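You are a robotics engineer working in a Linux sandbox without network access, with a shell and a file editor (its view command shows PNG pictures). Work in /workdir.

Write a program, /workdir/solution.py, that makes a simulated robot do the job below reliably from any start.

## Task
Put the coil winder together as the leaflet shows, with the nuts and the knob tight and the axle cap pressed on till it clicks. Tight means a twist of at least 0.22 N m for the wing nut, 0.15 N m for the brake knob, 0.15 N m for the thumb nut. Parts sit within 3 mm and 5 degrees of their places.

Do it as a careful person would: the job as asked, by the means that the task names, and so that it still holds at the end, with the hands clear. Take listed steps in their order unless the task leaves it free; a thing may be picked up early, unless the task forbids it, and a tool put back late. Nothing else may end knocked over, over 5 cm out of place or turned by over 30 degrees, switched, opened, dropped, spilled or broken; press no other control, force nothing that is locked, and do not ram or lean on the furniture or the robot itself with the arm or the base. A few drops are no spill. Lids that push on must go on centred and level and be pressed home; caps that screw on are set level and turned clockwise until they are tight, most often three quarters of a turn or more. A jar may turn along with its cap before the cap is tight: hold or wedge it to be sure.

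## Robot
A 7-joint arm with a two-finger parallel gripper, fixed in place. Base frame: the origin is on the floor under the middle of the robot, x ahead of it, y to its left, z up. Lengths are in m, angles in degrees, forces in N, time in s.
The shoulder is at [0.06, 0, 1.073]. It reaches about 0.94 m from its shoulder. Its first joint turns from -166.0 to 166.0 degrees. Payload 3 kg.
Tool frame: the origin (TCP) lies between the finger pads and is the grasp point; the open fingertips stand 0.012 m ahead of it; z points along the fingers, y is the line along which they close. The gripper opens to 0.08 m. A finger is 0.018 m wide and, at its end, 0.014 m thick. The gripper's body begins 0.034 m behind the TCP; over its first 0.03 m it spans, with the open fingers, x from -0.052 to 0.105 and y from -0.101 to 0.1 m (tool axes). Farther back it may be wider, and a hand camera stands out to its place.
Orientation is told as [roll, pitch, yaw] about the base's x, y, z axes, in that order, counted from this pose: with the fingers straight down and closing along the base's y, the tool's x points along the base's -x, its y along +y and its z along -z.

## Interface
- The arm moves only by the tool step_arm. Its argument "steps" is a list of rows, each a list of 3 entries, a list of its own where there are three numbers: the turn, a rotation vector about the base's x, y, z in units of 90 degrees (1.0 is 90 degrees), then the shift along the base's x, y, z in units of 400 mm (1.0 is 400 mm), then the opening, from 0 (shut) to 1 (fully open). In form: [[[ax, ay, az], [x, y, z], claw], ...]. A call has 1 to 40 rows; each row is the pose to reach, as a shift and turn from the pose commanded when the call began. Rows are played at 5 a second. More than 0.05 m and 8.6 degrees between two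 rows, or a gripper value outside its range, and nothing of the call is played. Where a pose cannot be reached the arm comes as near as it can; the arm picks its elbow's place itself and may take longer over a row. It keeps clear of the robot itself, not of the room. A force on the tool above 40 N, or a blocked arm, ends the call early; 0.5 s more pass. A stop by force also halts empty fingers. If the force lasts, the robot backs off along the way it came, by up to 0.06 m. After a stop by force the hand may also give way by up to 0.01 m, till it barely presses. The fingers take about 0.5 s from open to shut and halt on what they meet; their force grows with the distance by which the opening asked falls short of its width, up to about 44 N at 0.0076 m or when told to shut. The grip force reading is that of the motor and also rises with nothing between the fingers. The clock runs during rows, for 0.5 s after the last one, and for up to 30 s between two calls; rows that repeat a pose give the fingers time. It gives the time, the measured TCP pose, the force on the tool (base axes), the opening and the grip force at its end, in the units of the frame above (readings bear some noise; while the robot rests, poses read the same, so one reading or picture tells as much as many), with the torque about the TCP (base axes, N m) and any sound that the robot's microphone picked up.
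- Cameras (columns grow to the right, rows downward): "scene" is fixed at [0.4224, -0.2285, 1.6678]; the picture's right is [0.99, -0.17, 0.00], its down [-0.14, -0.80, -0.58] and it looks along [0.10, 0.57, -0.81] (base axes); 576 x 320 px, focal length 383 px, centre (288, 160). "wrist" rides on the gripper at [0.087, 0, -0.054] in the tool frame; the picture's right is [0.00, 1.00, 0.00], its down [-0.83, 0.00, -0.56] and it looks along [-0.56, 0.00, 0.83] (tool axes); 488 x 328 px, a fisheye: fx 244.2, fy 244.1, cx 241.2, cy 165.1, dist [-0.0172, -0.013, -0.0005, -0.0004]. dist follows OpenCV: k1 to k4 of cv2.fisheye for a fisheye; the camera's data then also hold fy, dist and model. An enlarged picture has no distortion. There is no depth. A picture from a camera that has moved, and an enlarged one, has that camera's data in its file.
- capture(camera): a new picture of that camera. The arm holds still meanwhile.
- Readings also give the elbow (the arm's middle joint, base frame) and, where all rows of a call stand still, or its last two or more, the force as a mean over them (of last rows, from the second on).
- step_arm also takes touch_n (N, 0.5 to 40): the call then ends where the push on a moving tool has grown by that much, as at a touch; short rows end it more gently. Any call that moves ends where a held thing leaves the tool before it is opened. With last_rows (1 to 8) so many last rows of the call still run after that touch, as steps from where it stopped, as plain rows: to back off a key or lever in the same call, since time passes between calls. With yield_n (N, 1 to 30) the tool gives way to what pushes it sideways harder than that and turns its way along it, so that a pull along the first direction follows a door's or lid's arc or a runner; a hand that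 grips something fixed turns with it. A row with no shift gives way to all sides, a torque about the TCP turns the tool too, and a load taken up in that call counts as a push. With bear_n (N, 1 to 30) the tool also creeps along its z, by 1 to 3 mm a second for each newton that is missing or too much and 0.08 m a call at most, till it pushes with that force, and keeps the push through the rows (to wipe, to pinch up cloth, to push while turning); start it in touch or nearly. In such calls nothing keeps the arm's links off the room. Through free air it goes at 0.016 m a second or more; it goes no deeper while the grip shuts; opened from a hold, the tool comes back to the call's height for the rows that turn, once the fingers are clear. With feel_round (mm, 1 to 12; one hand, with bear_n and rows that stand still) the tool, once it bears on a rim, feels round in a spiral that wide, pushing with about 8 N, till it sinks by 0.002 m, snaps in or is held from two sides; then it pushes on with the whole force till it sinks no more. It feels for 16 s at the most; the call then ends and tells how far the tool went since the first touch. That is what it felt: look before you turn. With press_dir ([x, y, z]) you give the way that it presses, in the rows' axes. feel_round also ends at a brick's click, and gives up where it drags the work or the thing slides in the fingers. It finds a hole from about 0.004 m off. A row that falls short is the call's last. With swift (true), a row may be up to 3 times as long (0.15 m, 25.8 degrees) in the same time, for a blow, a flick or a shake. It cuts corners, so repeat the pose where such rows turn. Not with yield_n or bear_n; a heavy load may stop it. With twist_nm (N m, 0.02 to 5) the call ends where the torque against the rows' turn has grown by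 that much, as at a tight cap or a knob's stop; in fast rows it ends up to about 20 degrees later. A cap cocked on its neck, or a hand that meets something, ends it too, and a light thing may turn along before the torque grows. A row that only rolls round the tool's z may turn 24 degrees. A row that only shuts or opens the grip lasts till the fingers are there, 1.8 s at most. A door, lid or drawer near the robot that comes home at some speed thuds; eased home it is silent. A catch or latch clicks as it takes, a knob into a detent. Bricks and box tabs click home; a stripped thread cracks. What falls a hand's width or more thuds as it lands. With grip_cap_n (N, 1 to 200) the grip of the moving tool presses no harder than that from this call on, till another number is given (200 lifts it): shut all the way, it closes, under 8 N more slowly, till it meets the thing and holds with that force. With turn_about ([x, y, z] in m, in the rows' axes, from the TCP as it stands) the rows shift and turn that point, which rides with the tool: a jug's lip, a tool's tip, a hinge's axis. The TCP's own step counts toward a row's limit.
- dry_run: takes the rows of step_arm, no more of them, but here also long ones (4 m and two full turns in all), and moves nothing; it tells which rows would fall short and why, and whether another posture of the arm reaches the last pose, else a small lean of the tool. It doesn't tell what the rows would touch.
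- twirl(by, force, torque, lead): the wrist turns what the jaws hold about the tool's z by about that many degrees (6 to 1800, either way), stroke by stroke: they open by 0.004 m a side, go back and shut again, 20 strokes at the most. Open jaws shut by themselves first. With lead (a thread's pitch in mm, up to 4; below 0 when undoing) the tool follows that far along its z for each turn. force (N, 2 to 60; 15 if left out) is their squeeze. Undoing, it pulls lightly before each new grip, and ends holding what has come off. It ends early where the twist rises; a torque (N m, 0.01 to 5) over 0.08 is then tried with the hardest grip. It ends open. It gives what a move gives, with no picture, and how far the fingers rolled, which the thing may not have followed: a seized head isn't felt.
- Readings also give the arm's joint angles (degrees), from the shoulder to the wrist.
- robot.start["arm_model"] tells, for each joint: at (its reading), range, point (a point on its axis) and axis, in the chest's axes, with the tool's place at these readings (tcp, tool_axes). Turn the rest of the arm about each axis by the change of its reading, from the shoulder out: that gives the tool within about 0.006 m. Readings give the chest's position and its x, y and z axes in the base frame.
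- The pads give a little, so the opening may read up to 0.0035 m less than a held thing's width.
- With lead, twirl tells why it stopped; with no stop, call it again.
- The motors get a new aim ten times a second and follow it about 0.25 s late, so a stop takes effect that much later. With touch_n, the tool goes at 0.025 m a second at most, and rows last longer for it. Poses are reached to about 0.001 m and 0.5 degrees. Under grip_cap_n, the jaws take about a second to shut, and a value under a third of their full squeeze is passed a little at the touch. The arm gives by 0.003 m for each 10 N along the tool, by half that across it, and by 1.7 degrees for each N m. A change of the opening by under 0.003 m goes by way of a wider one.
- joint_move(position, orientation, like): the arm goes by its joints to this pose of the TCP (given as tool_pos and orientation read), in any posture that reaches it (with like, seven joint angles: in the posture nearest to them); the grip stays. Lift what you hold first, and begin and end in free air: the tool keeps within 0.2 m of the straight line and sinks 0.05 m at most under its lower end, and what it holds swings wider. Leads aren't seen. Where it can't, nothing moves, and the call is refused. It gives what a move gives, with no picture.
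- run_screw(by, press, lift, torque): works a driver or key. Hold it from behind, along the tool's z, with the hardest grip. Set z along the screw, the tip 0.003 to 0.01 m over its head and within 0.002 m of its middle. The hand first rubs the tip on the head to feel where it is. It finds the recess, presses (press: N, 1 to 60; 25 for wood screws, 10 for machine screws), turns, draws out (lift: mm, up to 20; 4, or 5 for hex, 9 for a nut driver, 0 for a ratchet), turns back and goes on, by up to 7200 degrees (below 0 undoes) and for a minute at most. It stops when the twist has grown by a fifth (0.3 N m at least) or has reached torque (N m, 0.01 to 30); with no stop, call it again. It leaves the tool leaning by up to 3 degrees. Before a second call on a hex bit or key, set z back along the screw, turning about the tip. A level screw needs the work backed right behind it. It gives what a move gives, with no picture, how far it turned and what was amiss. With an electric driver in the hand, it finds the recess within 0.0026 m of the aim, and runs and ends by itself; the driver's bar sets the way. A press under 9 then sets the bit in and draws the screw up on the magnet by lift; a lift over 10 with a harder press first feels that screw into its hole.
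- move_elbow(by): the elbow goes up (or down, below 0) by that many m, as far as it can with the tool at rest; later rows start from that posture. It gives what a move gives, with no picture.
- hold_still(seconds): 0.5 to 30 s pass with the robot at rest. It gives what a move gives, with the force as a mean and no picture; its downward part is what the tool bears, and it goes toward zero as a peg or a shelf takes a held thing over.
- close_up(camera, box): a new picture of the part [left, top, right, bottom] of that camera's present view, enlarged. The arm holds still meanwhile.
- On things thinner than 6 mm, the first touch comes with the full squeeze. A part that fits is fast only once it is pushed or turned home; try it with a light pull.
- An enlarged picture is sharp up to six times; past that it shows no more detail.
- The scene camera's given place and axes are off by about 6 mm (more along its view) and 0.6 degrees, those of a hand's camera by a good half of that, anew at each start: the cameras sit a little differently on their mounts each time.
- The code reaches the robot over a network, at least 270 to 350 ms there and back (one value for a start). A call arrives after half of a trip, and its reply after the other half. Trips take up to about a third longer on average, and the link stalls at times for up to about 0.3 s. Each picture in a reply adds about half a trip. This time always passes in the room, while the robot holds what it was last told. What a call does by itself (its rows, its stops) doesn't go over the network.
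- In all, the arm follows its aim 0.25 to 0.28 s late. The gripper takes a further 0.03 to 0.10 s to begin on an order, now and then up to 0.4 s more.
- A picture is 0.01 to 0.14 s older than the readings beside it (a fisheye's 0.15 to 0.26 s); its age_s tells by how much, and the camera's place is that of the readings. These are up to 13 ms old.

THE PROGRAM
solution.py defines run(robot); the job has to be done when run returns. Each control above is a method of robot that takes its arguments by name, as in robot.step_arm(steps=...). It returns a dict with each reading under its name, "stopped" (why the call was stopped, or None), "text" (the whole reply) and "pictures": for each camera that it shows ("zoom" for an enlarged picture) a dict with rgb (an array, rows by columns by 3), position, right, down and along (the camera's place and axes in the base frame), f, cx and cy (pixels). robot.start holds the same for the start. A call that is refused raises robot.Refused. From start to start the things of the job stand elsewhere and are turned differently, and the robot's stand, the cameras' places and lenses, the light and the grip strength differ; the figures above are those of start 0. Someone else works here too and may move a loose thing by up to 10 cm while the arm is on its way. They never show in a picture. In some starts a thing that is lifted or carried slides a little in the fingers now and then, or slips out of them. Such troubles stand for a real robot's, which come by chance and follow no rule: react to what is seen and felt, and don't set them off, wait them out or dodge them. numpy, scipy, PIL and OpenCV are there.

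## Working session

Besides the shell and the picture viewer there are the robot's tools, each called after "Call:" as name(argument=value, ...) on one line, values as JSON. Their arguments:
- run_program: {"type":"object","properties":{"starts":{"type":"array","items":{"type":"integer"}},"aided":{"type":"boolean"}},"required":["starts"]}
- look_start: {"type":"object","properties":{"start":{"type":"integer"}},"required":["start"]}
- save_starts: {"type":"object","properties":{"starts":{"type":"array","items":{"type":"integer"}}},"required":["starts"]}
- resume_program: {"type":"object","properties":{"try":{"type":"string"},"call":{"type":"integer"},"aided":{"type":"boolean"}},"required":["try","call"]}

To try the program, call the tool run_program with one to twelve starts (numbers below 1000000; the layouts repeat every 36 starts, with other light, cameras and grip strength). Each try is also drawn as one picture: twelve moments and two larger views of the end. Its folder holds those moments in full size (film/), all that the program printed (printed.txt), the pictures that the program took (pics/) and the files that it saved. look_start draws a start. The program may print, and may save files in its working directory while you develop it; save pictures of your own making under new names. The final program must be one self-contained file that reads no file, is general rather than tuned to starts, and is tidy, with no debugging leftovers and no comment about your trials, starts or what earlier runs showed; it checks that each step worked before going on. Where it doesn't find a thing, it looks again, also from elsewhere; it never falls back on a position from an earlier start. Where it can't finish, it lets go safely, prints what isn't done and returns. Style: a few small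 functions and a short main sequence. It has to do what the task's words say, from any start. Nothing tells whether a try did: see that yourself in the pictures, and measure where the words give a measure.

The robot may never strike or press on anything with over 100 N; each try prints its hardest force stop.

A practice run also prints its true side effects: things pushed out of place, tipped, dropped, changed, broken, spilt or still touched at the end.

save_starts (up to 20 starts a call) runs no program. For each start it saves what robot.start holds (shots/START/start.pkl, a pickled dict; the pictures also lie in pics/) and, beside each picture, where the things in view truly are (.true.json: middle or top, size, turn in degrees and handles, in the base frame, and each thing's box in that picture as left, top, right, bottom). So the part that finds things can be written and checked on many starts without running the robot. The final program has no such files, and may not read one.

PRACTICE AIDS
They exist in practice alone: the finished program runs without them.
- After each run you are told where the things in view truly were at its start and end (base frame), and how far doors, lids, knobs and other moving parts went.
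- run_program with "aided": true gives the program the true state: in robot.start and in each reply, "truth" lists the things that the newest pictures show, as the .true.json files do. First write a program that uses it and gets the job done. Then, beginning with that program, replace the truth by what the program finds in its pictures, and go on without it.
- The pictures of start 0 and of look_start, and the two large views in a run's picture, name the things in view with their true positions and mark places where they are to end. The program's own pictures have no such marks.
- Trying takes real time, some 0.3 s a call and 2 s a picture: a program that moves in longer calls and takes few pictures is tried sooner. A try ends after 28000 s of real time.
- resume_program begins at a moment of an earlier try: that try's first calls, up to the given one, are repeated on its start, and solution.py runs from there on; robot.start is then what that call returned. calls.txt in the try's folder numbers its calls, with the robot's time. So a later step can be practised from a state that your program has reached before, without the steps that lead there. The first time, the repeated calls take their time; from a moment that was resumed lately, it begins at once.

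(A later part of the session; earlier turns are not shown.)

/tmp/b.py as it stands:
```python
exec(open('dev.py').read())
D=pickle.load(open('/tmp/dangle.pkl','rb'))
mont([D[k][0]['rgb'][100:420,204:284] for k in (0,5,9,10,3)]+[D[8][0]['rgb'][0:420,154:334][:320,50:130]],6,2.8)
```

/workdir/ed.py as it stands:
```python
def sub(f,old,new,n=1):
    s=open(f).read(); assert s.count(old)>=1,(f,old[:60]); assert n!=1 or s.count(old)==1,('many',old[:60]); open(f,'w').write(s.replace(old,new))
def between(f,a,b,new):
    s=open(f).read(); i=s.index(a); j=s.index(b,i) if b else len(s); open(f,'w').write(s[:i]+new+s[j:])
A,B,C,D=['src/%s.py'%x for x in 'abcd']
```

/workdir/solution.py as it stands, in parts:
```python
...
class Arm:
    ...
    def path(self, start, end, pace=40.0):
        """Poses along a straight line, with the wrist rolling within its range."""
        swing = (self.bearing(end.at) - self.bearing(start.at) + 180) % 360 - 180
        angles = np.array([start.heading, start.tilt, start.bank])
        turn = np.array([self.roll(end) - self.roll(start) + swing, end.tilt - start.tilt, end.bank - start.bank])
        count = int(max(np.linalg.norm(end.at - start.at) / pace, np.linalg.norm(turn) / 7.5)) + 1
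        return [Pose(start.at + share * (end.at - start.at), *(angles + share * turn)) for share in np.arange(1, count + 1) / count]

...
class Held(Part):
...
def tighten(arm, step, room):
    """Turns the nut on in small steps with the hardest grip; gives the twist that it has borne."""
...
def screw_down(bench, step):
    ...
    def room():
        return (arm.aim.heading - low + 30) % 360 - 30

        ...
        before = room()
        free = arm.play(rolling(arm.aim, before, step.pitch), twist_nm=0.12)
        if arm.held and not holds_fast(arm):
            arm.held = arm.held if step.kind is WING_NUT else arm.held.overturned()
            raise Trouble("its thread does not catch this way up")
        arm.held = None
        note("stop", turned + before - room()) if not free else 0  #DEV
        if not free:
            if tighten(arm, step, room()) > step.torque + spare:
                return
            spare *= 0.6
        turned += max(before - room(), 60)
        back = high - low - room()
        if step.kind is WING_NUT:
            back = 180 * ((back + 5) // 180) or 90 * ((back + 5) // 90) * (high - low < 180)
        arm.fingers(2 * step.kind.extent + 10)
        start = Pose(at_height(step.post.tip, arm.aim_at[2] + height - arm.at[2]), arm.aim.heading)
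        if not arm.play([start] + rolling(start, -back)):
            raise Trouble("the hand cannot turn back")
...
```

```bash
cd /workdir && cat src/b.py
```

```text
@dataclass(frozen=True)
class Drum:
    """An upright cylinder; without a bottom, just a circle on a part's top or underside."""
    radius: float
    top: float
    bottom: float = None
    x: float = 0.0
    y: float = 0.0

    @property
    def tip(self):
        return np.array([self.x, self.y, self.top], float)

    def slant(self, eye):
        return spread(eye - self.tip) / np.linalg.norm(eye - self.tip)

    def arc(self, eye, turns):
        turns = turns + direction(eye - self.tip)
        return np.c_[self.tip + self.radius * toward(turns), toward(turns + 90)]

    def outline(self, eye):
        """Rows of a point and a tangent along the edges that are seen from eye."""
        turns = np.linspace(-180, 180, 4 * int(np.sqrt(self.radius) * 2.5), endpoint=False)
        rim = self.arc(eye, turns)
        if self.bottom is None:
            return rim if (eye[2] > self.top) == (self.top > 0) else rim[:0]
        near, drop = np.abs(turns) < 90, np.r_[UP * (self.top - self.bottom), 0, 0, 0]
        count = int(2.5 * np.sqrt(drop[2]) * self.slant(eye))
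        sides = [np.r_[row[:3], UP] - drop * (i + 0.5) / count for row in self.arc(eye, np.array([-90, 90])) for i in range(count)]
        return np.vstack([rim[near | (eye[2] > self.top)], (rim - drop)[near | (eye[2] < self.bottom)], *sides])


class Groove(Drum):
    """A line around a drum's waist, which counts the more, the more it is seen from the side."""

    def outline(self, eye):
        return self.arc(eye, np.linspace(-65, 65, int(20 * self.slant(eye) ** 2)))


@dataclass(frozen=True)
class Line:
    """Straight edges through the given corners."""
    corners: tuple

    def outline(self, eye):
        corners, rows = np.array(self.corners, float), []
        for start, edge in zip(corners, np.diff(corners, axis=0)):
            length = np.linalg.norm(edge)
            count = int(1.5 * np.sqrt(length))
            rows += [np.r_[start + edge * (i + 0.5) / count, edge / length] for i in range(count)]
        return np.array(rows)


def outline(eye, shapes, at, axes):
    rows = np.vstack([shape.outline((eye - at) @ axes) for shape in shapes])
    return at + rows[:, :3] @ axes.T, rows[:, 3:] @ axes.T


def match(view, shapes, at, axes, shifts, blur):
    """How well the shapes' edges agree with the picture at each shift, from -1 to 1."""
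    points, tangents = outline(view.at, shapes, at, axes)
    along = (view.project(points + 0.1 * tangents) - view.project(points)) @ [1, 1j]
    doubled = np.exp(2j * np.angle(along))
    seen = view.sample(view.edges(blur), points + shifts[:, None])
    return (seen[..., 0] @ doubled.real + seen[..., 1] @ doubled.imag) / len(points)


def locate(view, shapes, at, span, turns=(np.eye(3),)):
    """Score, place and axes of the shapes' best match within span of at, at the same height."""
    pixel = np.linalg.norm(at - view.at) / view.focal
    step = max(pixel, span / 14)
    while True:
        blur = float(np.clip(round(0.7 * step / pixel), 1, 6))
        shifts = grid(0, span, span, step).reshape(-1, 3)
        scores = np.array([match(view, shapes, at, axes, shifts, blur) for axes in turns])
        turn, shift = np.unravel_index(scores.argmax(), scores.shape)
        at = at + shifts[shift]
        if step < 0.5 * pixel:
            return scores.max(), at, turns[turn]
        span, step = 1.4 * step, step / 3


ROLLER_PINS = [Drum(3, 29.5, 16, x, y) for x, y in ((-30, -10.25), (-15, 10.25), (0, -10.25), (15, 10.25), (30, -10.25))]
COVER_STUDS = [Drum(3, 44, 16, 0, y) for y in (-34, 34)]
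BRAKE_STUD = Drum(3, 58.4, 16, -74, 0)
SPOOL_STUD = Drum(4, 81.2, 16, -137, 12)
BUSHING = Drum(11, 36.3, 16, 98, 4)
AXLE = Drum(5, 60, 16, 133, 24)
PIN_TIPS = [Drum(3, 28.5, None, pin.x, pin.y) for pin in ROLLER_PINS]
STUD_SHOULDERS = [Drum(5.5, 28.5, 16, stud.x, stud.y) for stud in COVER_STUDS]
LANDMARKS = [*PIN_TIPS, replace(BUSHING, radius=4.2, bottom=None), replace(AXLE, top=59.2, bottom=None)]


@dataclass(frozen=True, eq=False)
class Kind:
    """A sort of part. Its origin is the middle of its foot."""
    name: str
    colour: str
    body: Drum
    marks: tuple
    period: int = 0
    count: int = 1
    stands_at: float = 0.0

    @property
    def shapes(self):
        return self.marks if self is COVER else (self.body, *self.marks)

    @property
    def extent(self):
        return {COVER: 50, WING_NUT: 21, MANDREL: 28}.get(self, self.body.radius)

    @property
    def middle(self):
        return UP * (self.body.top + self.body.bottom) / 2


@dataclass(eq=False)
class Part:
    kind: Kind
    at: np.ndarray
    axes: np.ndarray
    score: float = 0.0
    evidence: float = 0.0

    @property
    def face(self):
        return self.at + self.axes @ self.kind.body.tip

    @property
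    def middle(self):
        return self.at + self.axes @ self.kind.middle

    @property
    def lean(self):
        return direction([self.axes[2, 2], spread(self.axes[:, 2])])

    @property
    def upright(self):
        return self.lean < 7

    @property
    def floor(self):
        return min(self.at[2], self.seen_from(self.at - 1000 * UP)[:, 2].min())

    def seen_from(self, eye):
        return outline(eye, (self.kind.body, *self.kind.marks), self.at, self.axes)[0]

    def overturned(self):
        return replace(self, at=2 * self.middle - self.at, axes=self.axes * [-1, 1, -1])

    def rim(self):
        return self.face + 0.8 * self.kind.body.radius * toward(np.arange(0.0, 360, 15)) @ self.axes.T


def ring(radius, z, y=0.0):
    return Drum(radius, z, None, 0, y)


def bore(radius, z, y=0.0):
    return ring(radius, z, y), ring(radius, 0, y)


COVER_EDGE = ((26, 43), (26, 20), (29.5, 20), (29.5, -20), (26, -20), (26, -43), (-26, -43))
COVER_MARKS = (*(Line([(s * x, s * y, 8) for x, y in COVER_EDGE]) for s in (-1, 1)), ring(3.5, 8, -34), ring(3.5, 8, 34))
WINGS = tuple(Line([(11.5 * s, y, 18), (17 * s, y, 20), (21 * s, y, 15)]) for s in (-1, 1) for y in (-2, 2))
ROLLER = Kind("grooved roller", "grey", Drum(11, 11.5, 0.4), (*bore(3.25, 12), Groove(9.8, 6)), count=5)
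COVER = Kind("roller cover", "yellow", Drum(29.5, 8, 0), COVER_MARKS, 180)
THUMB_NUT = Kind("thumb nut", "yellow", Drum(11, 8.2, 0), (*bore(3.3, 9), ring(10.2, 9)), count=2)
FELT = Kind("felt pad", "red", Drum(14, 7.6, 0), bore(3.3, 8), count=2)
SPRING = Kind("steel spring", "grey", Drum(6, 19.3, 0.7), (*bore(4.5, 19.3), Drum(6, 19.3, 10)))
KNOB = Kind("brake knob", "grey", Drum(13.8, 11.3, 0), bore(3.3, 12))
CORK = Kind("cork disc", "tan", Drum(23.9, 7.6, 0), bore(4.45, 8))
SPOOL = Kind("wire spool", "white", Drum(29, 50, 0), bore(4.45, 50))
WING_NUT = Kind("wing nut", "grey", Drum(9, 10.5, 0), (*bore(4.25, 11.1), *WINGS, *WINGS), 180)
WHEEL = Kind("hand wheel", "blue", Drum(29, 13.3, 0), (*bore(5.25, 16), ring(25.2, 15.5), Drum(4.9, 42.5, 16, 20)), 360)
CAP = Kind("axle cap", "white", Drum(9, 12.1, 0), (Groove(9, 7), ring(5.2, 0)))
MANDREL = Kind("winding mandrel", "yellow", Drum(10.35, 33.3, 18.5), (Drum(3.27, 123.6, 34),) * 2, stands_at=8)
KINDS = (ROLLER, COVER, THUMB_NUT, FELT, SPRING, KNOB, CORK, SPOOL, WING_NUT, WHEEL, CAP, MANDREL)


def tones(view):
    """Warmth, coolness and lightness of each pixel."""
    red, green, blue = np.moveaxis(np.log(cv2.GaussianBlur(view.rgb.astype(np.float32), (0, 0), 0.8) + 10), 2, 0)
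    return np.dstack([red - green, blue - green, green])


def table_tone(view):
    seen = view.sample(tones(view), grid(np.array([0.0, -130, 0]), 250, 60, 5))
    return np.median(seen[seen[..., 2] > 0], 0)


def colours(view):
    """Masks of the kit's colours, judged against the wood of the table."""
    seen = tones(view)
    wood = np.vstack([seen[spread(seen - view.wood) < 0.09], view.wood])
    warm, cool, light = np.moveaxis(seen - np.median(wood, 0), 2, 0)
    grey = (cool - warm > 0.27) & (warm > -0.42) & (cool < 0.45)
    pale_gold = (warm + cool < -0.09) & (warm > -0.45) & (cool < 0.1) & (light > 0.2)
    masks = dict(grey=grey, white=grey & (light > 0.4), red=warm > 0.25, blue=cool > 0.45,
                 yellow=(cool < -0.32) | pale_gold & (warm + cool < -0.33), tan=pale_gold & (cool > -0.32))
    masks["kit"] = np.any(list(masks.values()), 0)
    masks["wood"] = (np.hypot(warm, cool) < 0.16) & (np.abs(light) < 0.8) & ~masks["tan"]
    return {name: mask.astype(np.float32) for name, mask in masks.items()}


def spots(view, mask, kind, middle, span):
    """Places around middle where the mask has a patch as large as the kind's top."""
    step, radius = 2, kind.body.radius
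    places = grid(at_height(middle, kind.stands_at), span + radius, span + radius, step)
    distance = spread(grid(0, radius + 10, radius + 10, step))
    inside, around = distance < radius, (distance > radius + 4) & (distance < radius + 10)
    kernel = (inside / inside.sum() - 0.8 * around / around.sum()).astype(np.float32)
    fit = cv2.filter2D(view.sample(mask, places + kind.body.tip), -1, kernel)
    fit = cv2.GaussianBlur(fit, (0, 0), radius / 4 / step)
    peaks = (fit > 0.16) & (fit == cv2.dilate(fit, inside.astype(np.uint8)))
    return places[peaks][np.argsort(-fit[peaks])]


def fit_part(view, kind, at, span, axes=np.eye(3)):
    """A part of that kind, moved by up to span and turned on the spot to where it best matches the picture."""
    for half, step, within in ((kind.period / 2, 5, span), (min(kind.period, 5), 0.5, 1)):
        turns = [spin("z", yaw) @ axes for yaw in np.arange(-half, half + 0.1, step)]
        score, at, axes = locate(view, kind.shapes, at, within, turns)
    return Part(kind, at, axes, score, (score - 0.2) * len(outline(view.at, kind.shapes, at, axes)[0]))


def detect(view, middle, span, hidden):
    """The parts that the picture shows around middle."""
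    masks, guesses, parts = colours(view), [], []
    for kind in KINDS:
        places = [at for at in spots(view, masks[kind.colour], kind, middle, span) if not hidden(view, at)]
        guesses += [fit_part(view, kind, at, {COVER: 20, MANDREL: 12}.get(kind, 7)) for at in places[:25]]
    for guess in sorted(guesses, key=lambda part: -part.evidence):
        pixel = np.linalg.norm(guess.face - view.at) / view.focal
        apart = [np.linalg.norm(view.project(guess.face) - view.project(part.face)) * pixel
                 > 0.8 * (guess.kind.body.radius + part.kind.body.radius) for part in parts]
        if guess.score > 0.25 and all(apart):
            parts.append(guess)
    return parts


def blobs(mask, places):
    """The middles of the mask's patches that are large enough to be a part, largest first."""
    _, labels, stats, _ = cv2.connectedComponentsWithStats((cv2.blur(mask, (5, 5)) > 0.5).astype(np.uint8))
    return [places[labels == label].mean(0) for label in np.argsort(-stats[:, -1]) if label and 12 < stats[label, -1] < 2500]


def patchiness(view, kind, places):
    """How much the picture shows an unexplained patch of the kind's size at each of the places."""
    size = kind.body.radius * view.focal / view.at[2]
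    inner, outer = (cv2.GaussianBlur(view.unexplained, (0, 0), share * size) for share in (0.5, 1.5))
    return view.sample(inner - 0.6 * outer, places)


def cover(view, part, shifts):
    """How well the part's silhouette covers an unexplained patch at each shift, from -1 to 1."""
    points, middle = outline(view.at, part.kind.shapes, part.at, part.axes)[0], part.middle
    hull = points[cv2.convexHull(view.project(points).astype(np.float32), returnPoints=False)[:, 0]] - middle
    hull = np.vstack([hull, (hull + np.roll(hull, 1, 0)) / 2])
    beyond = hull * (1 + 2.5 / np.linalg.norm(hull, axis=1, keepdims=True))
    core, rim, outside = (view.sample(view.unexplained, middle + ring + shifts[:, None]).mean(1) for ring in (0.55 * hull, 0.87 * hull, beyond))
    return (core + rim) / 2 - outside


def attitudes(kind, leans):
    """Axes of the part as it may lean by these angles."""
    return [spin("ZYZ", (way, lean, yaw - way * (lean == 0))) for lean in leans
            for way in np.linspace(0, 360, 1 + int((120 if kind is MANDREL else 20.5) * toward(lean)[1]), endpoint=False)
            for yaw in range(0, kind.period or 1, 22 if lean else 10)]


def ranked_fits(views, kind, middles, turns, slack):
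    """For each of the turns, the part at the one of the middles where all the pictures show it best."""
    fits, blur, middle = [], max(round(slack * views[0].focal / views[0].at[2]), 1), np.median(middles, 0)
    for axes in turns:
        part = Part(kind, middle - axes @ kind.middle, axes)
        scores = np.array([match(view, kind.shapes, part.at, axes, middles - middle, blur) + 0.4 * cover(view, part, middles - middle)
                           for view in views])
        scores = (2 * scores.mean(0) + scores.min(0)) / 3
        fits.append(Part(kind, middles[scores.argmax()] - axes @ kind.middle, axes, scores.max()))
    return sorted(fits, key=lambda part: -part.score)


def polish(views, part, resting):
    """Improves the part's match by small shifts and turns; a resting one keeps its height and lean."""
    def lattice(*reaches):
        return np.array(list(product(*(range(-reach, reach + 1) for reach in reaches))))

    shifts, turns = (lattice(8, 8, 0), lattice(0, 0, 1)) if resting else (lattice(2, 2, 2), lattice(1, 1, 1))
    lever = {MANDREL: 1, COVER: 2.5}.get(part.kind, 4)
    for step in (1.5, 1.5, 1.5, 0.8, 0.8, 0.4, 0.4):
        axes = [spin("xyz", lever * step * turn) @ part.axes for turn in turns]
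        part = ranked_fits(views, part.kind, part.middle + step * shifts, axes, 0.3 + 0.6 * step)[0]
    return part


def fit_resting(views, kind, places, lean=0):
    """The best match of a part that stands or lies on one of the places."""
    middles = places + (kind.body.radius * UP if lean % 180 else kind.middle)
    guesses = ranked_fits(views, kind, middles, attitudes(kind, [lean]), 1.7)[:4]
    return max((polish(views, guess, True) for guess in guesses), key=lambda part: part.score)


def fit_leaning(views, kind, middles):
    """The best matches of a part that leans anyhow, with its middle near one of those given."""
    leans = range(10, {COVER: 50, WING_NUT: 180, WHEEL: 180, CAP: 180, MANDREL: 110}.get(kind, 90), 15)
    for guess in ranked_fits(views, kind, middles, attitudes(kind, leans), 1.7)[:8]:
        part = polish(views, guess, False)
        yield part if kind.period else replace(part, axes=spin("ZY", (direction(part.axes[:, 2]), part.lean)))


def fit_swung(view):
    """The mandrel as it may have swung and slid between the pads, from a view in the tool's frame."""
    part, shapes = Part(MANDREL, 121 * UP, FINGERS_DOWN), (*MANDREL.shapes, MANDREL.body, ring(2.65, 124))
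    for span, swing, step, pivot in ((18, 140, 2, 112), (4, 5, 0.8, 26), (1.5, 1.5, 0.3, 26)):
        shifts = np.vstack([np.vstack(grid(y * UP, span, span, step))[:, [0, 2, 1]] for y in (-0.3, 0, 0.3)])
        fits = []
        for axes in spin("y", np.arange(-swing, swing + 0.1, step)[:, None]) @ part.axes:
            at = part.at + pivot * (part.axes - axes)[:, 2]
            scores = match(view, shapes, at, axes, shifts, max(1, round(1.5 * step)))
            fits.append(Part(MANDREL, at + shifts[scores.argmax()], axes, scores.max()))
        part = max(fits, key=lambda fit: fit.score)
    return part


def best_rectangle(mask, places, size, yaws):
    """Fill, middle and yaw of the rectangle that best fits the mask, which is sampled at the places."""
    step, best = places[0, 1, 0] - places[0, 0, 0], (-np.inf, None, None)
    for yaw in yaws:
        beyond = (np.abs(grid(0, 260, 260, step) @ spin("z", yaw))[..., :2] - np.array(size) / 2).max(2)
        kernel = ((beyond < 0) * 1.5 - (beyond < 25) * 0.5) / (beyond < 0).sum()
        fill = cv2.filter2D(mask, -1, kernel.astype(np.float32), borderType=cv2.BORDER_REPLICATE)
        if fill.max() > best[0]:
            best = (fill.max(), at_height(places.reshape(-1, 3)[fill.argmax()], 0), yaw)
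    return best


def find_plate(arm, view):
    """Lays the work frame on the green plate, if the picture shows it."""
    places = grid(at_height(arm.shoulder, PLATE_TOP), 900, 900, 4)
    red, green, blue = np.moveaxis(view.sample(cv2.blur(view.rgb, (3, 3)), places).astype(np.float32), 2, 0)
    mask = ((green > 1.12 * red + 3) & (green > 0.95 * blue)).astype(np.float32)
    mask -= (np.minimum(red, blue) > 140) | (blue > 1.3 * green)
    fill, middle, yaw = best_rectangle(mask, places, PLATE_SIZE, range(0, 180, 2))
    if fill < 0.6:
        return False
    if toward(yaw + 90) @ (middle - arm.shoulder) < 0:
        yaw -= 180
    arm.move_frame(middle - spin("z", yaw) @ PLATE_MIDDLE, yaw)
    return True


def search_plate(arm):
    """Finds the plate roughly and brings the hand's camera over it."""
    found = find_plate(arm, arm.scene()) or find_plate(arm, arm.look())
    for bearing in (0, 45, 90, -45, -90):
        arm.move(arm.outlook(np.zeros(3) if found else arm.to_work(at_height(600 * toward(bearing), TABLE_HEIGHT))))
        above, found = found, find_plate(arm, arm.look())
        if above and found:
            return
    raise Missing("the winder's plate is not in sight")


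def shown(view, marks):
    half = len(view.rgb) / 2
    return [mark for mark in marks if np.abs(view.project(mark.tip) - half).max() < half - 25]


def sight_pins(view, span):
    """Pairs of a pin's tip and the pixel that shows it, found roughly by the pattern of their shine."""
    if len(shown(view, PIN_TIPS)) < len(PIN_TIPS):
        return []
    tips, red = np.array([pin.tip for pin in PIN_TIPS]), view.rgb[..., 0].astype(np.float32)
    blur = 2 * view.focal / np.linalg.norm(view.at - tips[2])
    shine = cv2.GaussianBlur(red, (0, 0), blur) - cv2.GaussianBlur(red, (0, 0), 2 * blur)
    places = np.vstack([tips @ spin("z", yaw) + grid(0, span, span, 1).reshape(-1, 1, 3) for yaw in range(-5, 6)])
    return list(zip(tips, view.project(places[view.sample(shine, places).min(1).argmax()])))


def sight_landmarks(view, span):
    """Pairs of a point of the plate and the pixel that shows it."""
    fits = [(mark, *locate(view, [mark], np.zeros(3), span)) for mark in shown(view, LANDMARKS)]
    return [(mark.tip, view.project(at + mark.tip)) for mark, score, at, _ in fits if score > 0.33]


def calibrate(arm):
    """Fits the camera's mount and the plate's place to pictures of its pins from several sides; tells whether it could."""
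    shots = [(arm.look(28 * UP, 150).picture, arm.at, arm.axes)]
    for x, z, side in ((0, 150, 90), (-110, 150, 180), (110, 115, 180), (0, 115, 270), (110, 115, 350), (-110, 150, 350)):
        at = np.array([x, -5.0, z])
        arm.move(Pose(at, arm.bearing(at) + side))
        for point in [28 * UP] + [(BUSHING.tip + AXLE.tip) / 2] * (x > 0):
            shots.append((arm.look(point, 125).picture, arm.at, arm.axes))

    def views(fit):
        turn, mount = spin("z", fit[8]), CAMERA_AXES @ spin("xyz", fit[3:6])
        return [View(picture, (at + axes @ (CAMERA_AT + fit[:3]) - [*fit[6:8], 0]) @ turn, turn.T @ axes @ mount)
                for picture, at, axes in shots]

    def errors(fit, sightings):
        return np.concatenate([(view.project(point) - pixel) * np.linalg.norm(point - view.at) / view.focal
                               for view, seen in zip(views(fit), sightings) for point, pixel in seen] + [0.1 * fit[3:6]])

    fit = np.zeros(9)
    for sight, span in ((sight_pins, 25), (sight_landmarks, 2.5), (sight_landmarks, 1.5)):
        sightings = [sight(view, span) for view in views(fit)]
        result = least_squares(errors, fit, loss="soft_l1", f_scale=0.3, args=(sightings,))
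        fit = result.x
    note("cal", len(result.fun), *np.percentile(np.abs(result.fun), [50, 100]))  #DEV
    if (np.abs(result.fun) < 0.6).sum() < 62:
        return False
    arm.mount_at, arm.mount_axes = CAMERA_AT + fit[:3], CAMERA_AXES @ spin("xyz", fit[3:6])
    arm.move_frame(np.array([*fit[6:8], 0]), fit[8])
    return True


@dataclass
class Leaflet:
    """The leaning card; at is the middle of the line on which it stands."""
    at: np.ndarray
    axes: np.ndarray
    HALF_WIDTH, HEIGHT, DEPTH, LEAN = 210.0, 270.0, 140.0, 0.44

    def distance(self, points):
        x, y, z = np.moveaxis((points - self.at) @ self.axes, -1, 0)
        return np.max([np.abs(x) - self.HALF_WIDTH, 0.9 * (self.LEAN * z - y), y - self.DEPTH, z - self.HEIGHT], 0)

    def hides(self, view, point):
        return self.distance(np.linspace(point, view.at, 80)).min() < 0


def find_leaflet(view):
    places = grid(np.array([0.0, 170, 0]), 450, 140, 3)
    paper = view.sample(1 - colours(view)["wood"], places)
    paper[(np.abs(places[..., 0]) < 210) & (places[..., 1] < 82)] = 0
    fill, middle, yaw = best_rectangle(paper, places, (2 * Leaflet.HALF_WIDTH + 10, 60), range(-20, 21))
    side, up = Leaflet.HALF_WIDTH, 130
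    rim = Line([(-side, Leaflet.LEAN * up, up), (-side, 0, 1), (0, 0, 1), (side, 0, 1), (side, Leaflet.LEAN * up, up)])
    _, at, axes = locate(view, [rim], middle - 30 * toward(yaw + 90), 8, [spin("z", yaw + d / 2) for d in range(-3, 4)])
    return Leaflet(at, axes)
```

```bash
cd /workdir && cat src/c.py; cat mk.sh; cat src/rec.py
```

```text
def hand_balls(opening):
    """Rows of x, y, z and radius of balls that fill the hand, in the tool's frame."""
    gap = opening / 2
    fingers = [(x, s * (gap + y), FINGERTIP - 2, 2) for s in (-1, 1) for x in (-7, -2.3, 2.3, 7) for y in (2, 7, 12)]
    fingers += [(x, s * (gap + r), z, r) for s in (-1, 1) for x, z, r in ((-2, 2, 8), (2, 2, 8), (0, -8, 11), (0, -24, 14))]
    body = [(x, y, -44, 10) for x in (-11, 11) for y in np.linspace(-93, 93, 17)] + [(0, 0, -44, 10)]
    body += [(0, y, -76, 30) for y in np.linspace(-78, 78, 7)]
    body += [(x, y, z, 9) for x in (-32, -45) for y in (-12, 0, 12) for z in (-53, -75)]
    camera = [(94, 0, -68, 23), (100, -9, -53, 8), (100, 9, -53, 8), (108, 0, -85, 18), (55, 0, -88, 13)]
    wrist = [(0, 0, -140, 55), (0, 0, -190, 60), (0, 0, -250, 60)]
    return np.array(fingers + body + camera + wrist)


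def summit(part):
    """The highest point of the part's body, or the middle of its top."""
    part = part.overturned() if part.lean > 90 else part
    uphill = UP - part.axes[:, 2] * part.axes[2, 2]
    return part.face + (0 if part.upright else part.kind.body.radius * uphill / np.linalg.norm(uphill))


def blocks_of(part):
    """Rows of x, y, yaw, half length, half width, rounding and top of blocks that enclose the part."""
    yaw = direction(part.axes[:, 0])
    if not part.upright:
        axis, radius = part.axes[:, 2], part.kind.body.radius
        return [(*part.middle[:2], direction(axis), spread(part.face - part.middle) + radius * abs(axis[2]), radius, 0, summit(part)[2])]
    own = {COVER: [(0, 29.5, 43, 0, 8)], WING_NUT: [(0, 0, 0, 9, 11), (0, 19, 0, 2, 20)],
           WHEEL: [(0, 0, 0, 29, 16), (20, 0, 0, 5, 44)], MANDREL: [(0, 0, 0, 28, 33), (0, 0, 0, 3.5, 124)]}
    return [(*(part.at + x * toward(yaw))[:2], yaw, length, width, rounding, part.at[2] + top) for x, length, width, rounding, top
            in own.get(part.kind, [(0, 0, 0, part.kind.body.radius, part.kind.body.top + 0.5)])]


PLATE_BLOCKS = [(*PLATE_MIDDLE[:2], 0, PLATE_SIZE[0] / 2, PLATE_SIZE[1] / 2, 0, PLATE_TOP), (*PLATE_MIDDLE[:2], 0, 202, 13, 0, 8)]
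TILES = [np.array([x, y, 0.0]) for row, y in enumerate((-170, 10, 190)) for x in (-460, -230, 0, 230, 460)[::(-1) ** row]]
SURE = 0.36
TABLE_FRONT = -275
STEEL_POSTS = [*ROLLER_PINS, *COVER_STUDS, *STUD_SHOULDERS, BRAKE_STUD, SPOOL_STUD, AXLE]
POSTS = [*STEEL_POSTS, BUSHING, replace(AXLE, radius=13, top=36)]


def block_distance(points, blocks):
    x, y, yaw, length, width, rounding, top = np.array(blocks, np.float32).T
    flat = (points[..., :1] - x + 1j * (points[..., 1:2] - y)) * np.exp(-1j * np.radians(yaw))
    beyond = np.abs(flat.real) - length, np.abs(flat.imag) - width
    side = np.hypot(*np.maximum(beyond, 0)) + np.minimum(np.maximum(*beyond), 0) - rounding
    return np.maximum(side, points[..., 2:] - top).min(-1)


def ground(places, blocks):
    """The places, each brought to the top of the block that lies under it, or to the table."""
    tops = [block[6] * (block_distance(places * [1, 1, 0], [block]) < 0) for block in blocks]
    return places * [1, 1, 0] + np.max(tops, 0)[..., None] * UP


class Bench:
    """What is known to stand on the table, and the ways around it."""

    def __init__(self, arm, leaflet):
        self.arm, self.leaflet = arm, leaflet
        self.loose, self.fitted, self.backdrops = [], [], []
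        self.mandrel_stands, self.used_spots = [], []

    def solids(self):
        return PLATE_BLOCKS + [block for part in self.loose + self.fitted for block in blocks_of(part)]

    def lacking(self):
        """The kinds of which not all parts are accounted for."""
        return [kind for kind in KINDS if sum(part.kind is kind for part in self.loose + self.fitted) < kind.count]

    def blocks(self, wary=False):
        """With wary, tall loose things count as if they might have been moved."""
        moved = [(*block[:5], block[5] + 100, block[6]) for part in self.loose for block in blocks_of(part) if wary and block[6] > 40]
        posts = [(post.x, post.y, 0, 0, 0, post.radius, post.top) for post in POSTS]
        stands = [(*at[:2], 0, 0, 0, 28, 26) for at in self.mandrel_stands]
        return self.solids() + moved + posts + stands + [(*self.arm.shoulder[:2], 0, 0, 0, 110, 600)]

    def clearance(self, poses, balls, wary=False):
        """How far the balls stay from everything at each of the poses."""
        blocks, gaps = self.blocks(wary), []
        for pose in poses:
            points = pose.at + balls[:, :3] @ pose.axes.T
            table = np.where(balls[:, 2] < -20, points[:, 2], np.inf)
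            gaps.append((np.min([block_distance(points, blocks), self.leaflet.distance(points) - 4, table], 0) - balls[:, 3]).min())
        return np.array(gaps)

    def ways(self, goal, balls):
        """Routes to the goal that take the balls past everything, the lowest first."""
        arm = self.arm
        low, high = sorted((arm.aim_at[2], goal.at[2]))
        for z in [*np.arange(high, 420, 8), *np.arange(low, high, 8)[::-1]]:
            for stops in arm.routes(goal, z):
                poses = [pose for leg in zip(stops, stops[1:]) for pose in arm.path(*leg, pace=12)]
                if all(arm.reaches(pose, leeway=5) for pose in poses):
                    gaps = self.clearance(poses, balls, wary=True)
                    if gaps.min() > np.clip(min(gaps[0], gaps[-1]) - 1, 1 if z >= high else 8, 8):
                        yield stops

    def travel(self, goal):
        """Goes across to the goal at a height where it passes everything."""
        arm = self.arm
        balls = hand_balls(max(arm.opening, arm.aim_opening))
        if arm.held:
            balls = np.vstack([balls, arm.held.balls()])
        stops = next((stops for stops in islice(self.ways(goal, balls), 12) if arm.can_follow(stops + [goal])), None)
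        stops = stops or next(self.ways(goal, balls), None)
        if not stops:
            raise Trouble("there is no free way")
        z = stops[0].at[2]
        if abs(z - arm.aim_at[2]) > 1:
            arm.move(stops[0], 25)
        arm.anchor()
        for stop in stops[1:] + [goal] * bool(z < goal.at[2]):
            arm.move(stop)
        if z > goal.at[2] + 1:
            self.descend(goal, balls)

    def descend(self, goal, balls):
        """Goes down briskly as far as nothing can be in the way, and from there by feel."""
        levels = [goal.level(z) for z in np.arange(goal.at[2], self.arm.aim_at[2], 10)]
        free = [pose for pose, gap in zip(levels, self.clearance(levels, balls, wary=True)) if gap > 5]
        if free:
            self.arm.move(free[0], 30)
        if self.arm.aim_at[2] > goal.at[2] + 1 and self.arm.feel(goal, 5) > 2:
            raise Trouble("something is in the way")

    def hidden(self, view, point):
        return point[1] < TABLE_FRONT or self.leaflet.hides(view, point) or block_distance(at_height(point, -20), PLATE_BLOCKS) < 3

    def forget(self, part):
        self.loose = [other for other in self.loose if other is not part]

    def glance(self, place, width, aside=0):
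        self.travel(self.arm.outlook(at_height(place, 0), aside))
        view = self.arm.look(place, width)
        view.unexplained = self.unexplained(view)
        return view

    def unexplained(self, view):
        """A mask of what is neither table, plate nor a known part."""
        mask = colours(view)["kit"]
        known = [(part.seen_from(view.at), 2) for part in self.loose + self.fitted]
        for points, margin in known + [(post.outline(view.at)[:, :3], 0.7) for post in STEEL_POSTS]:
            pixels = view.project(points[:, None] + margin * toward(np.arange(0.0, 360, 60))).reshape(-1, 2)
            cv2.fillConvexPoly(mask, cv2.convexHull(pixels.clip(-1e4, 1e4).astype(np.int32)), 0)
        return mask

    def ease(self, places):
        """How easily a part can be taken at each of the places on the table; zero at best."""
        blocks, reach = self.blocks(), spread(places - self.arm.shoulder)
        wants = [block_distance(places - 200 * UP, blocks) - 70, 740 - reach, reach - 380,
                 0.5 * (block_distance(places, [block for block in blocks if block[6] > 100]) - 125),
                 0.5 * (self.leaflet.distance(places + 60 * UP) - 130)]
        return np.minimum(wants, 0).sum(0)

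    def free_spots(self):
        """Roomy places on the table by the plate, well within reach; those used before count for less."""
        places = grid(np.array([0.0, -70, 0]), 340, 130, 10).reshape(-1, 3)
        merit = self.ease(places) - 0.02 * spread(places - self.arm.at)
        for _ in range(5):
            self.used_spots.append(places[np.argmax(merit - 12 * sum(spread(places - spot) < 60 for spot in self.used_spots))])
            yield self.used_spots[-1]


def survey(bench):
    """Looks over the table, notes the parts, and keeps what else the pictures show as a backdrop."""
    views = [bench.glance(tile, 310) for tile in TILES]
    parts = [part for tile, view in zip(TILES, views) for part in detect(view, tile, 220, bench.hidden)]
    for part in sorted(parts, key=lambda part: (part.score < SURE, -part.evidence)):
        if block_distance(at_height(part.at, 0), bench.solids()) > 0.5 * part.kind.body.radius:
            if part.score >= SURE:
                bench.loose.append(part)
            elif part.kind in bench.lacking():
                discover(bench, part.at, 0.6)
    for tile, view in zip(TILES, views):
        bench.backdrops.append((tile, view, cv2.dilate(bench.unexplained(view), None, iterations=3)))


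def suspects(bench):
    """Places where a lacking part may lie, each with the score that it takes to believe in it.

    What is new since the survey comes first, then the tops of the fitted parts, then anything unexplained.
    """
    backdrops = sorted(bench.backdrops, key=lambda backdrop: spread(backdrop[0] - bench.arm.at))
    for aside in (0, -150, 150):
        for tile, before, clutter in backdrops:
            view, places = bench.glance(tile, 310, aside), grid(tile, 180, 180, 2)
            wood = colours(view)["wood"]
            bench.loose = [part for part in bench.loose if view.sample(wood, part.rim()[None]).mean() < 0.8 or not part.upright]
            fresh = view.sample(view.unexplained, places) * (1 if aside else before.sample(1 - clutter, places))
            yield from ((place, 0.6 if aside else SURE) for place in blobs(fresh, places)
                        if place[1] > TABLE_FRONT and not bench.leaflet.hides(view, place))
        yield from ((part.face, 0.42) for part in bench.fitted[::-1])


def propped(bench, part):
    """Tells whether there is anything that could keep the part leaning."""
    floors = ground(part.middle + grid(0, 1, 1, 0.1) * (part.kind.extent + 2), bench.blocks())
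    by_itself = part.kind is WING_NUT or part.kind is WHEEL and part.lean > 90
    return by_itself or np.ptp(floors[..., 2]) > 0 or bench.leaflet.distance(part.middle) < part.kind.extent


def examine(bench, place):
    """The lacking part that best matches what is seen around the place from three sides."""
    views = [bench.glance(place, 190, aside) for aside in (0, -150, 150)]
    floor, fits = ground(grid(place, 54, 54, 3), bench.solids()), []
    space = np.vstack([floor + z * UP for z in range(5, 76, 3)])
    posts = [at_height(post.tip, z) for post in POSTS for z in np.arange(ground(post.tip, bench.solids())[2], post.top, 1)]
    for kind in bench.lacking():
        fits.append(fit_resting(views, kind, np.vstack([*floor + kind.stands_at * UP, *posts])))
        if fits[-1].score < 0.8:
            leans = {MANDREL: [94], COVER: []}.get(kind, [90])
            fits += [fit_resting(views, kind, np.vstack(floor), lean) for lean in leans]
            patches = np.min([patchiness(view, kind, space) for view in views], 0) * (bench.leaflet.distance(space) > 4)
            leaning = fit_leaning(views, kind, np.vstack(space)[np.argsort(-patches, None)[:1000]])
            fits += [replace(part, score=part.score - 0.06) for part in leaning if propped(bench, part)]
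    fits = [replace(part, score=0) if min(block_distance(part.middle, bench.solids()), bench.leaflet.distance(part.middle)) < 2 else part
            for part in fits]
    best = max(fits, key=lambda part: part.score)
    note("stray", best.kind.name, best.score, best.at, best.lean, place, *[f"{p.lean:.0f}:{p.score:.2f}" for p in sorted(fits, key=lambda p: -p.score) if abs(p.lean - best.lean) > 10][:2], at=best.at, axes=best.axes, kind=best.kind)  #DEV
    return best


def discover(bench, place, least):
    """Notes the lacking part that lies around the place, if one scores enough; tells whether one did."""
    try:
        part = examine(bench, place)
    except Trouble:
        return False
    if part.score > least:
        bench.loose.insert(0, part)
    return part.score > least


def search(bench, kinds):
    """Looks till all parts of these kinds are accounted for, or nowhere is left to look."""
    places, tried = suspects(bench), []
    while set(kinds) & set(bench.lacking()) and (suspect := next(places, None)):
        if all(spread(suspect[0] - other) > 25 for other in tried) and not discover(bench, *suspect):
            tried.append(suspect[0])


def find(bench, kind):
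    search(bench, [kind])
    for part in bench.loose:
        if part.kind is kind:
            return part
    raise Missing(f"a {kind.name} is nowhere to be seen")
cat src/[a-e].py src/rec.py > solution.py; python3 -c "import ast;ast.parse(open('solution.py').read())"; date


import pickle as _pk, time as _tm, traceback as _tb, sys as _sys
class Recorder:
    def __init__(s, robot):
        s._r=robot; s.start=robot.start; s.Refused=robot.Refused; s.log=[]; s.tag=None; s.t0=_tm.time(); s._add('start',{},robot.start)
    def _add(s,name,kw,r):
        r=dict(r)
        if r.get('pictures'):
            r['pictures']={k:{**p,'rgb':cv2.imencode('.jpg',p['rgb'][...,::-1],[cv2.IMWRITE_JPEG_QUALITY,95,cv2.IMWRITE_JPEG_SAMPLING_FACTOR,0x111111])[1].tobytes()} for k,p in r['pictures'].items()}
        f=_sys._getframe(2); st=[]
        while f and len(st)<8 and f.f_code.co_name not in('run','_job'): st.append(f.f_code.co_name); f=f.f_back
        s.log.append(dict(name=name,kw=kw,r=r,tag=s.tag,stack=st[::-1]))
    def __getattr__(s,name):
        def call(**kw):
            assert _tm.time()-s.t0<3000,'too long'
            r=getattr(s._r,name)(**kw); s._add(name,kw,r); return r
        return call
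_job=run
def run(robot):
    global REC
    REC=Recorder(robot)
    try: _job(REC)
    except AssertionError: print('## too long')
    except Exception: print(_tb.format_exc()[-900:])
    finally:
        _pk.dump(REC.log,open('log.pkl','wb'))
        print('## calls',len(REC.log),'sim',max(l['r'].get('time',0) for l in REC.log),'real',round(_tm.time()-REC.t0))
def note(*a,**kw):
    t=' '.join(x if isinstance(x,str) else str(np.round(x,2 if np.ndim(x)==0 else 1)) if x is not None else '-' for x in a)
    t=' '.join(t.split())
    if 'kind' in kw: kw['kind']=kw['kind'].name
    REC.log[-1].setdefault('notes',[]).append((t,kw))
def snapshot(bench,steps):
    a=bench.arm; P=lambda ps:[(p.kind.name,p.at.tolist(),p.axes.tolist(),float(p.score),min(float(p.evidence),1e9)) for p in ps]
    if globals().get('RESUME') and not RESUME.get('used'):
        RESUME['used']=True; del steps[:len(steps)-RESUME['left']]; del steps[RESUME.get('n',99):]
    REC.log[-1]['snap']=dict(left=len(STEPS)-STEPS.index(steps[0]),arm={k:np.array(getattr(a,k)).tolist() for k in 'origin frame mount_at mount_axes aim_at aim_axes aim_opening wood'.split()},
        leaflet=(bench.leaflet.at.tolist(),bench.leaflet.axes.tolist()),loose=P(bench.loose),fitted=P(bench.fitted))
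def resumed(arm):
    K={k.name:k for k in KINDS}; P=lambda ps:[Part(K[n],np.array(a),np.array(x),s,e) for n,a,x,s,e in ps]
    for k,v in RESUME['arm'].items(): setattr(arm,k,np.array(v) if isinstance(v,list) else v)
    b=Bench(arm,Leaflet(*map(np.array,RESUME['leaflet']))); b.loose,b.fitted=P(RESUME['loose']),P(RESUME['fitted'])
    REC.log[0].update(frame=(arm.origin, arm.frame), mount=(arm.mount_at, arm.mount_axes))
    class Blank:
        def sample(s,m,places): return (block_distance(places-20*UP,PLATE_BLOCKS)>12).astype(np.float32)
    b.backdrops=[(t,Blank(),0) for t in TILES]; arm.aim_at,arm.aim_axes,arm.aim_opening=arm.at,arm.axes,max(arm.opening,30)
    return b
```

```bash
cd /workdir && cat > /tmp/e.py <<'EOF'
from ed import *
sub(D,'''            if tighten(arm, step, room()) > step.torque + spare:
                return
''','''            twist = tighten(arm, step, room())
            if twist > step.torque + spare:
                print(f"The {step.kind.name} is tight at {twist:.2f} N m.")
                return
''')
EOF
python3 -c "import sys;sys.path.insert(0,'.');exec(open('/tmp/e.py').read())"
cat > final.sh <<'EOF'
cat src/[a-e].py | grep -v '#DEV' > solution.py; python3 -c "import ast;ast.parse(open('solution.py').read())"; python3 lint.py solution.py; wc solution.py; md5sum solution.py; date
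EOF
sh final.sh; grep -n -E "note\(|REC|snapshot|truth|open\(|#" solution.py; python3 -c "
import importlib.util as u;s=u.spec_from_file_location('s','solution.py');m=u.module_from_spec(s);import sys;sys.modules['s']=m;s.loader.exec_module(m);print(len(m.STEPS))"; awk 'length>130' solution.py | wc -l; cat lint.py
```

```text
undefined set()
unused {None, '_', '__init__'}
 1514  8903 69634 solution.py
0e764f4eedef431d914f69524c782cdc  solution.py
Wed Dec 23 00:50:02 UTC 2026
18
10
import ast,builtins,sys
src=open(sys.argv[1]).read(); t=ast.parse(src)
defs={n.id for n in ast.walk(t) if isinstance(n,ast.Name) and isinstance(n.ctx,ast.Store)}|{n.name for n in ast.walk(t) if isinstance(n,(ast.FunctionDef,ast.ClassDef,ast.ExceptHandler))}|{n.arg for n in ast.walk(t) if isinstance(n,ast.arg)}|{(a.asname or a.name) for n in ast.walk(t) if isinstance(n,(ast.Import,ast.ImportFrom)) for a in n.names}
used={n.id for n in ast.walk(t) if isinstance(n,ast.Name) and isinstance(n.ctx,ast.Load)}; attrs={n.attr for n in ast.walk(t) if isinstance(n,ast.Attribute)}
print('undefined',used-defs-set(dir(builtins))); print('unused',defs-used-attrs)
```

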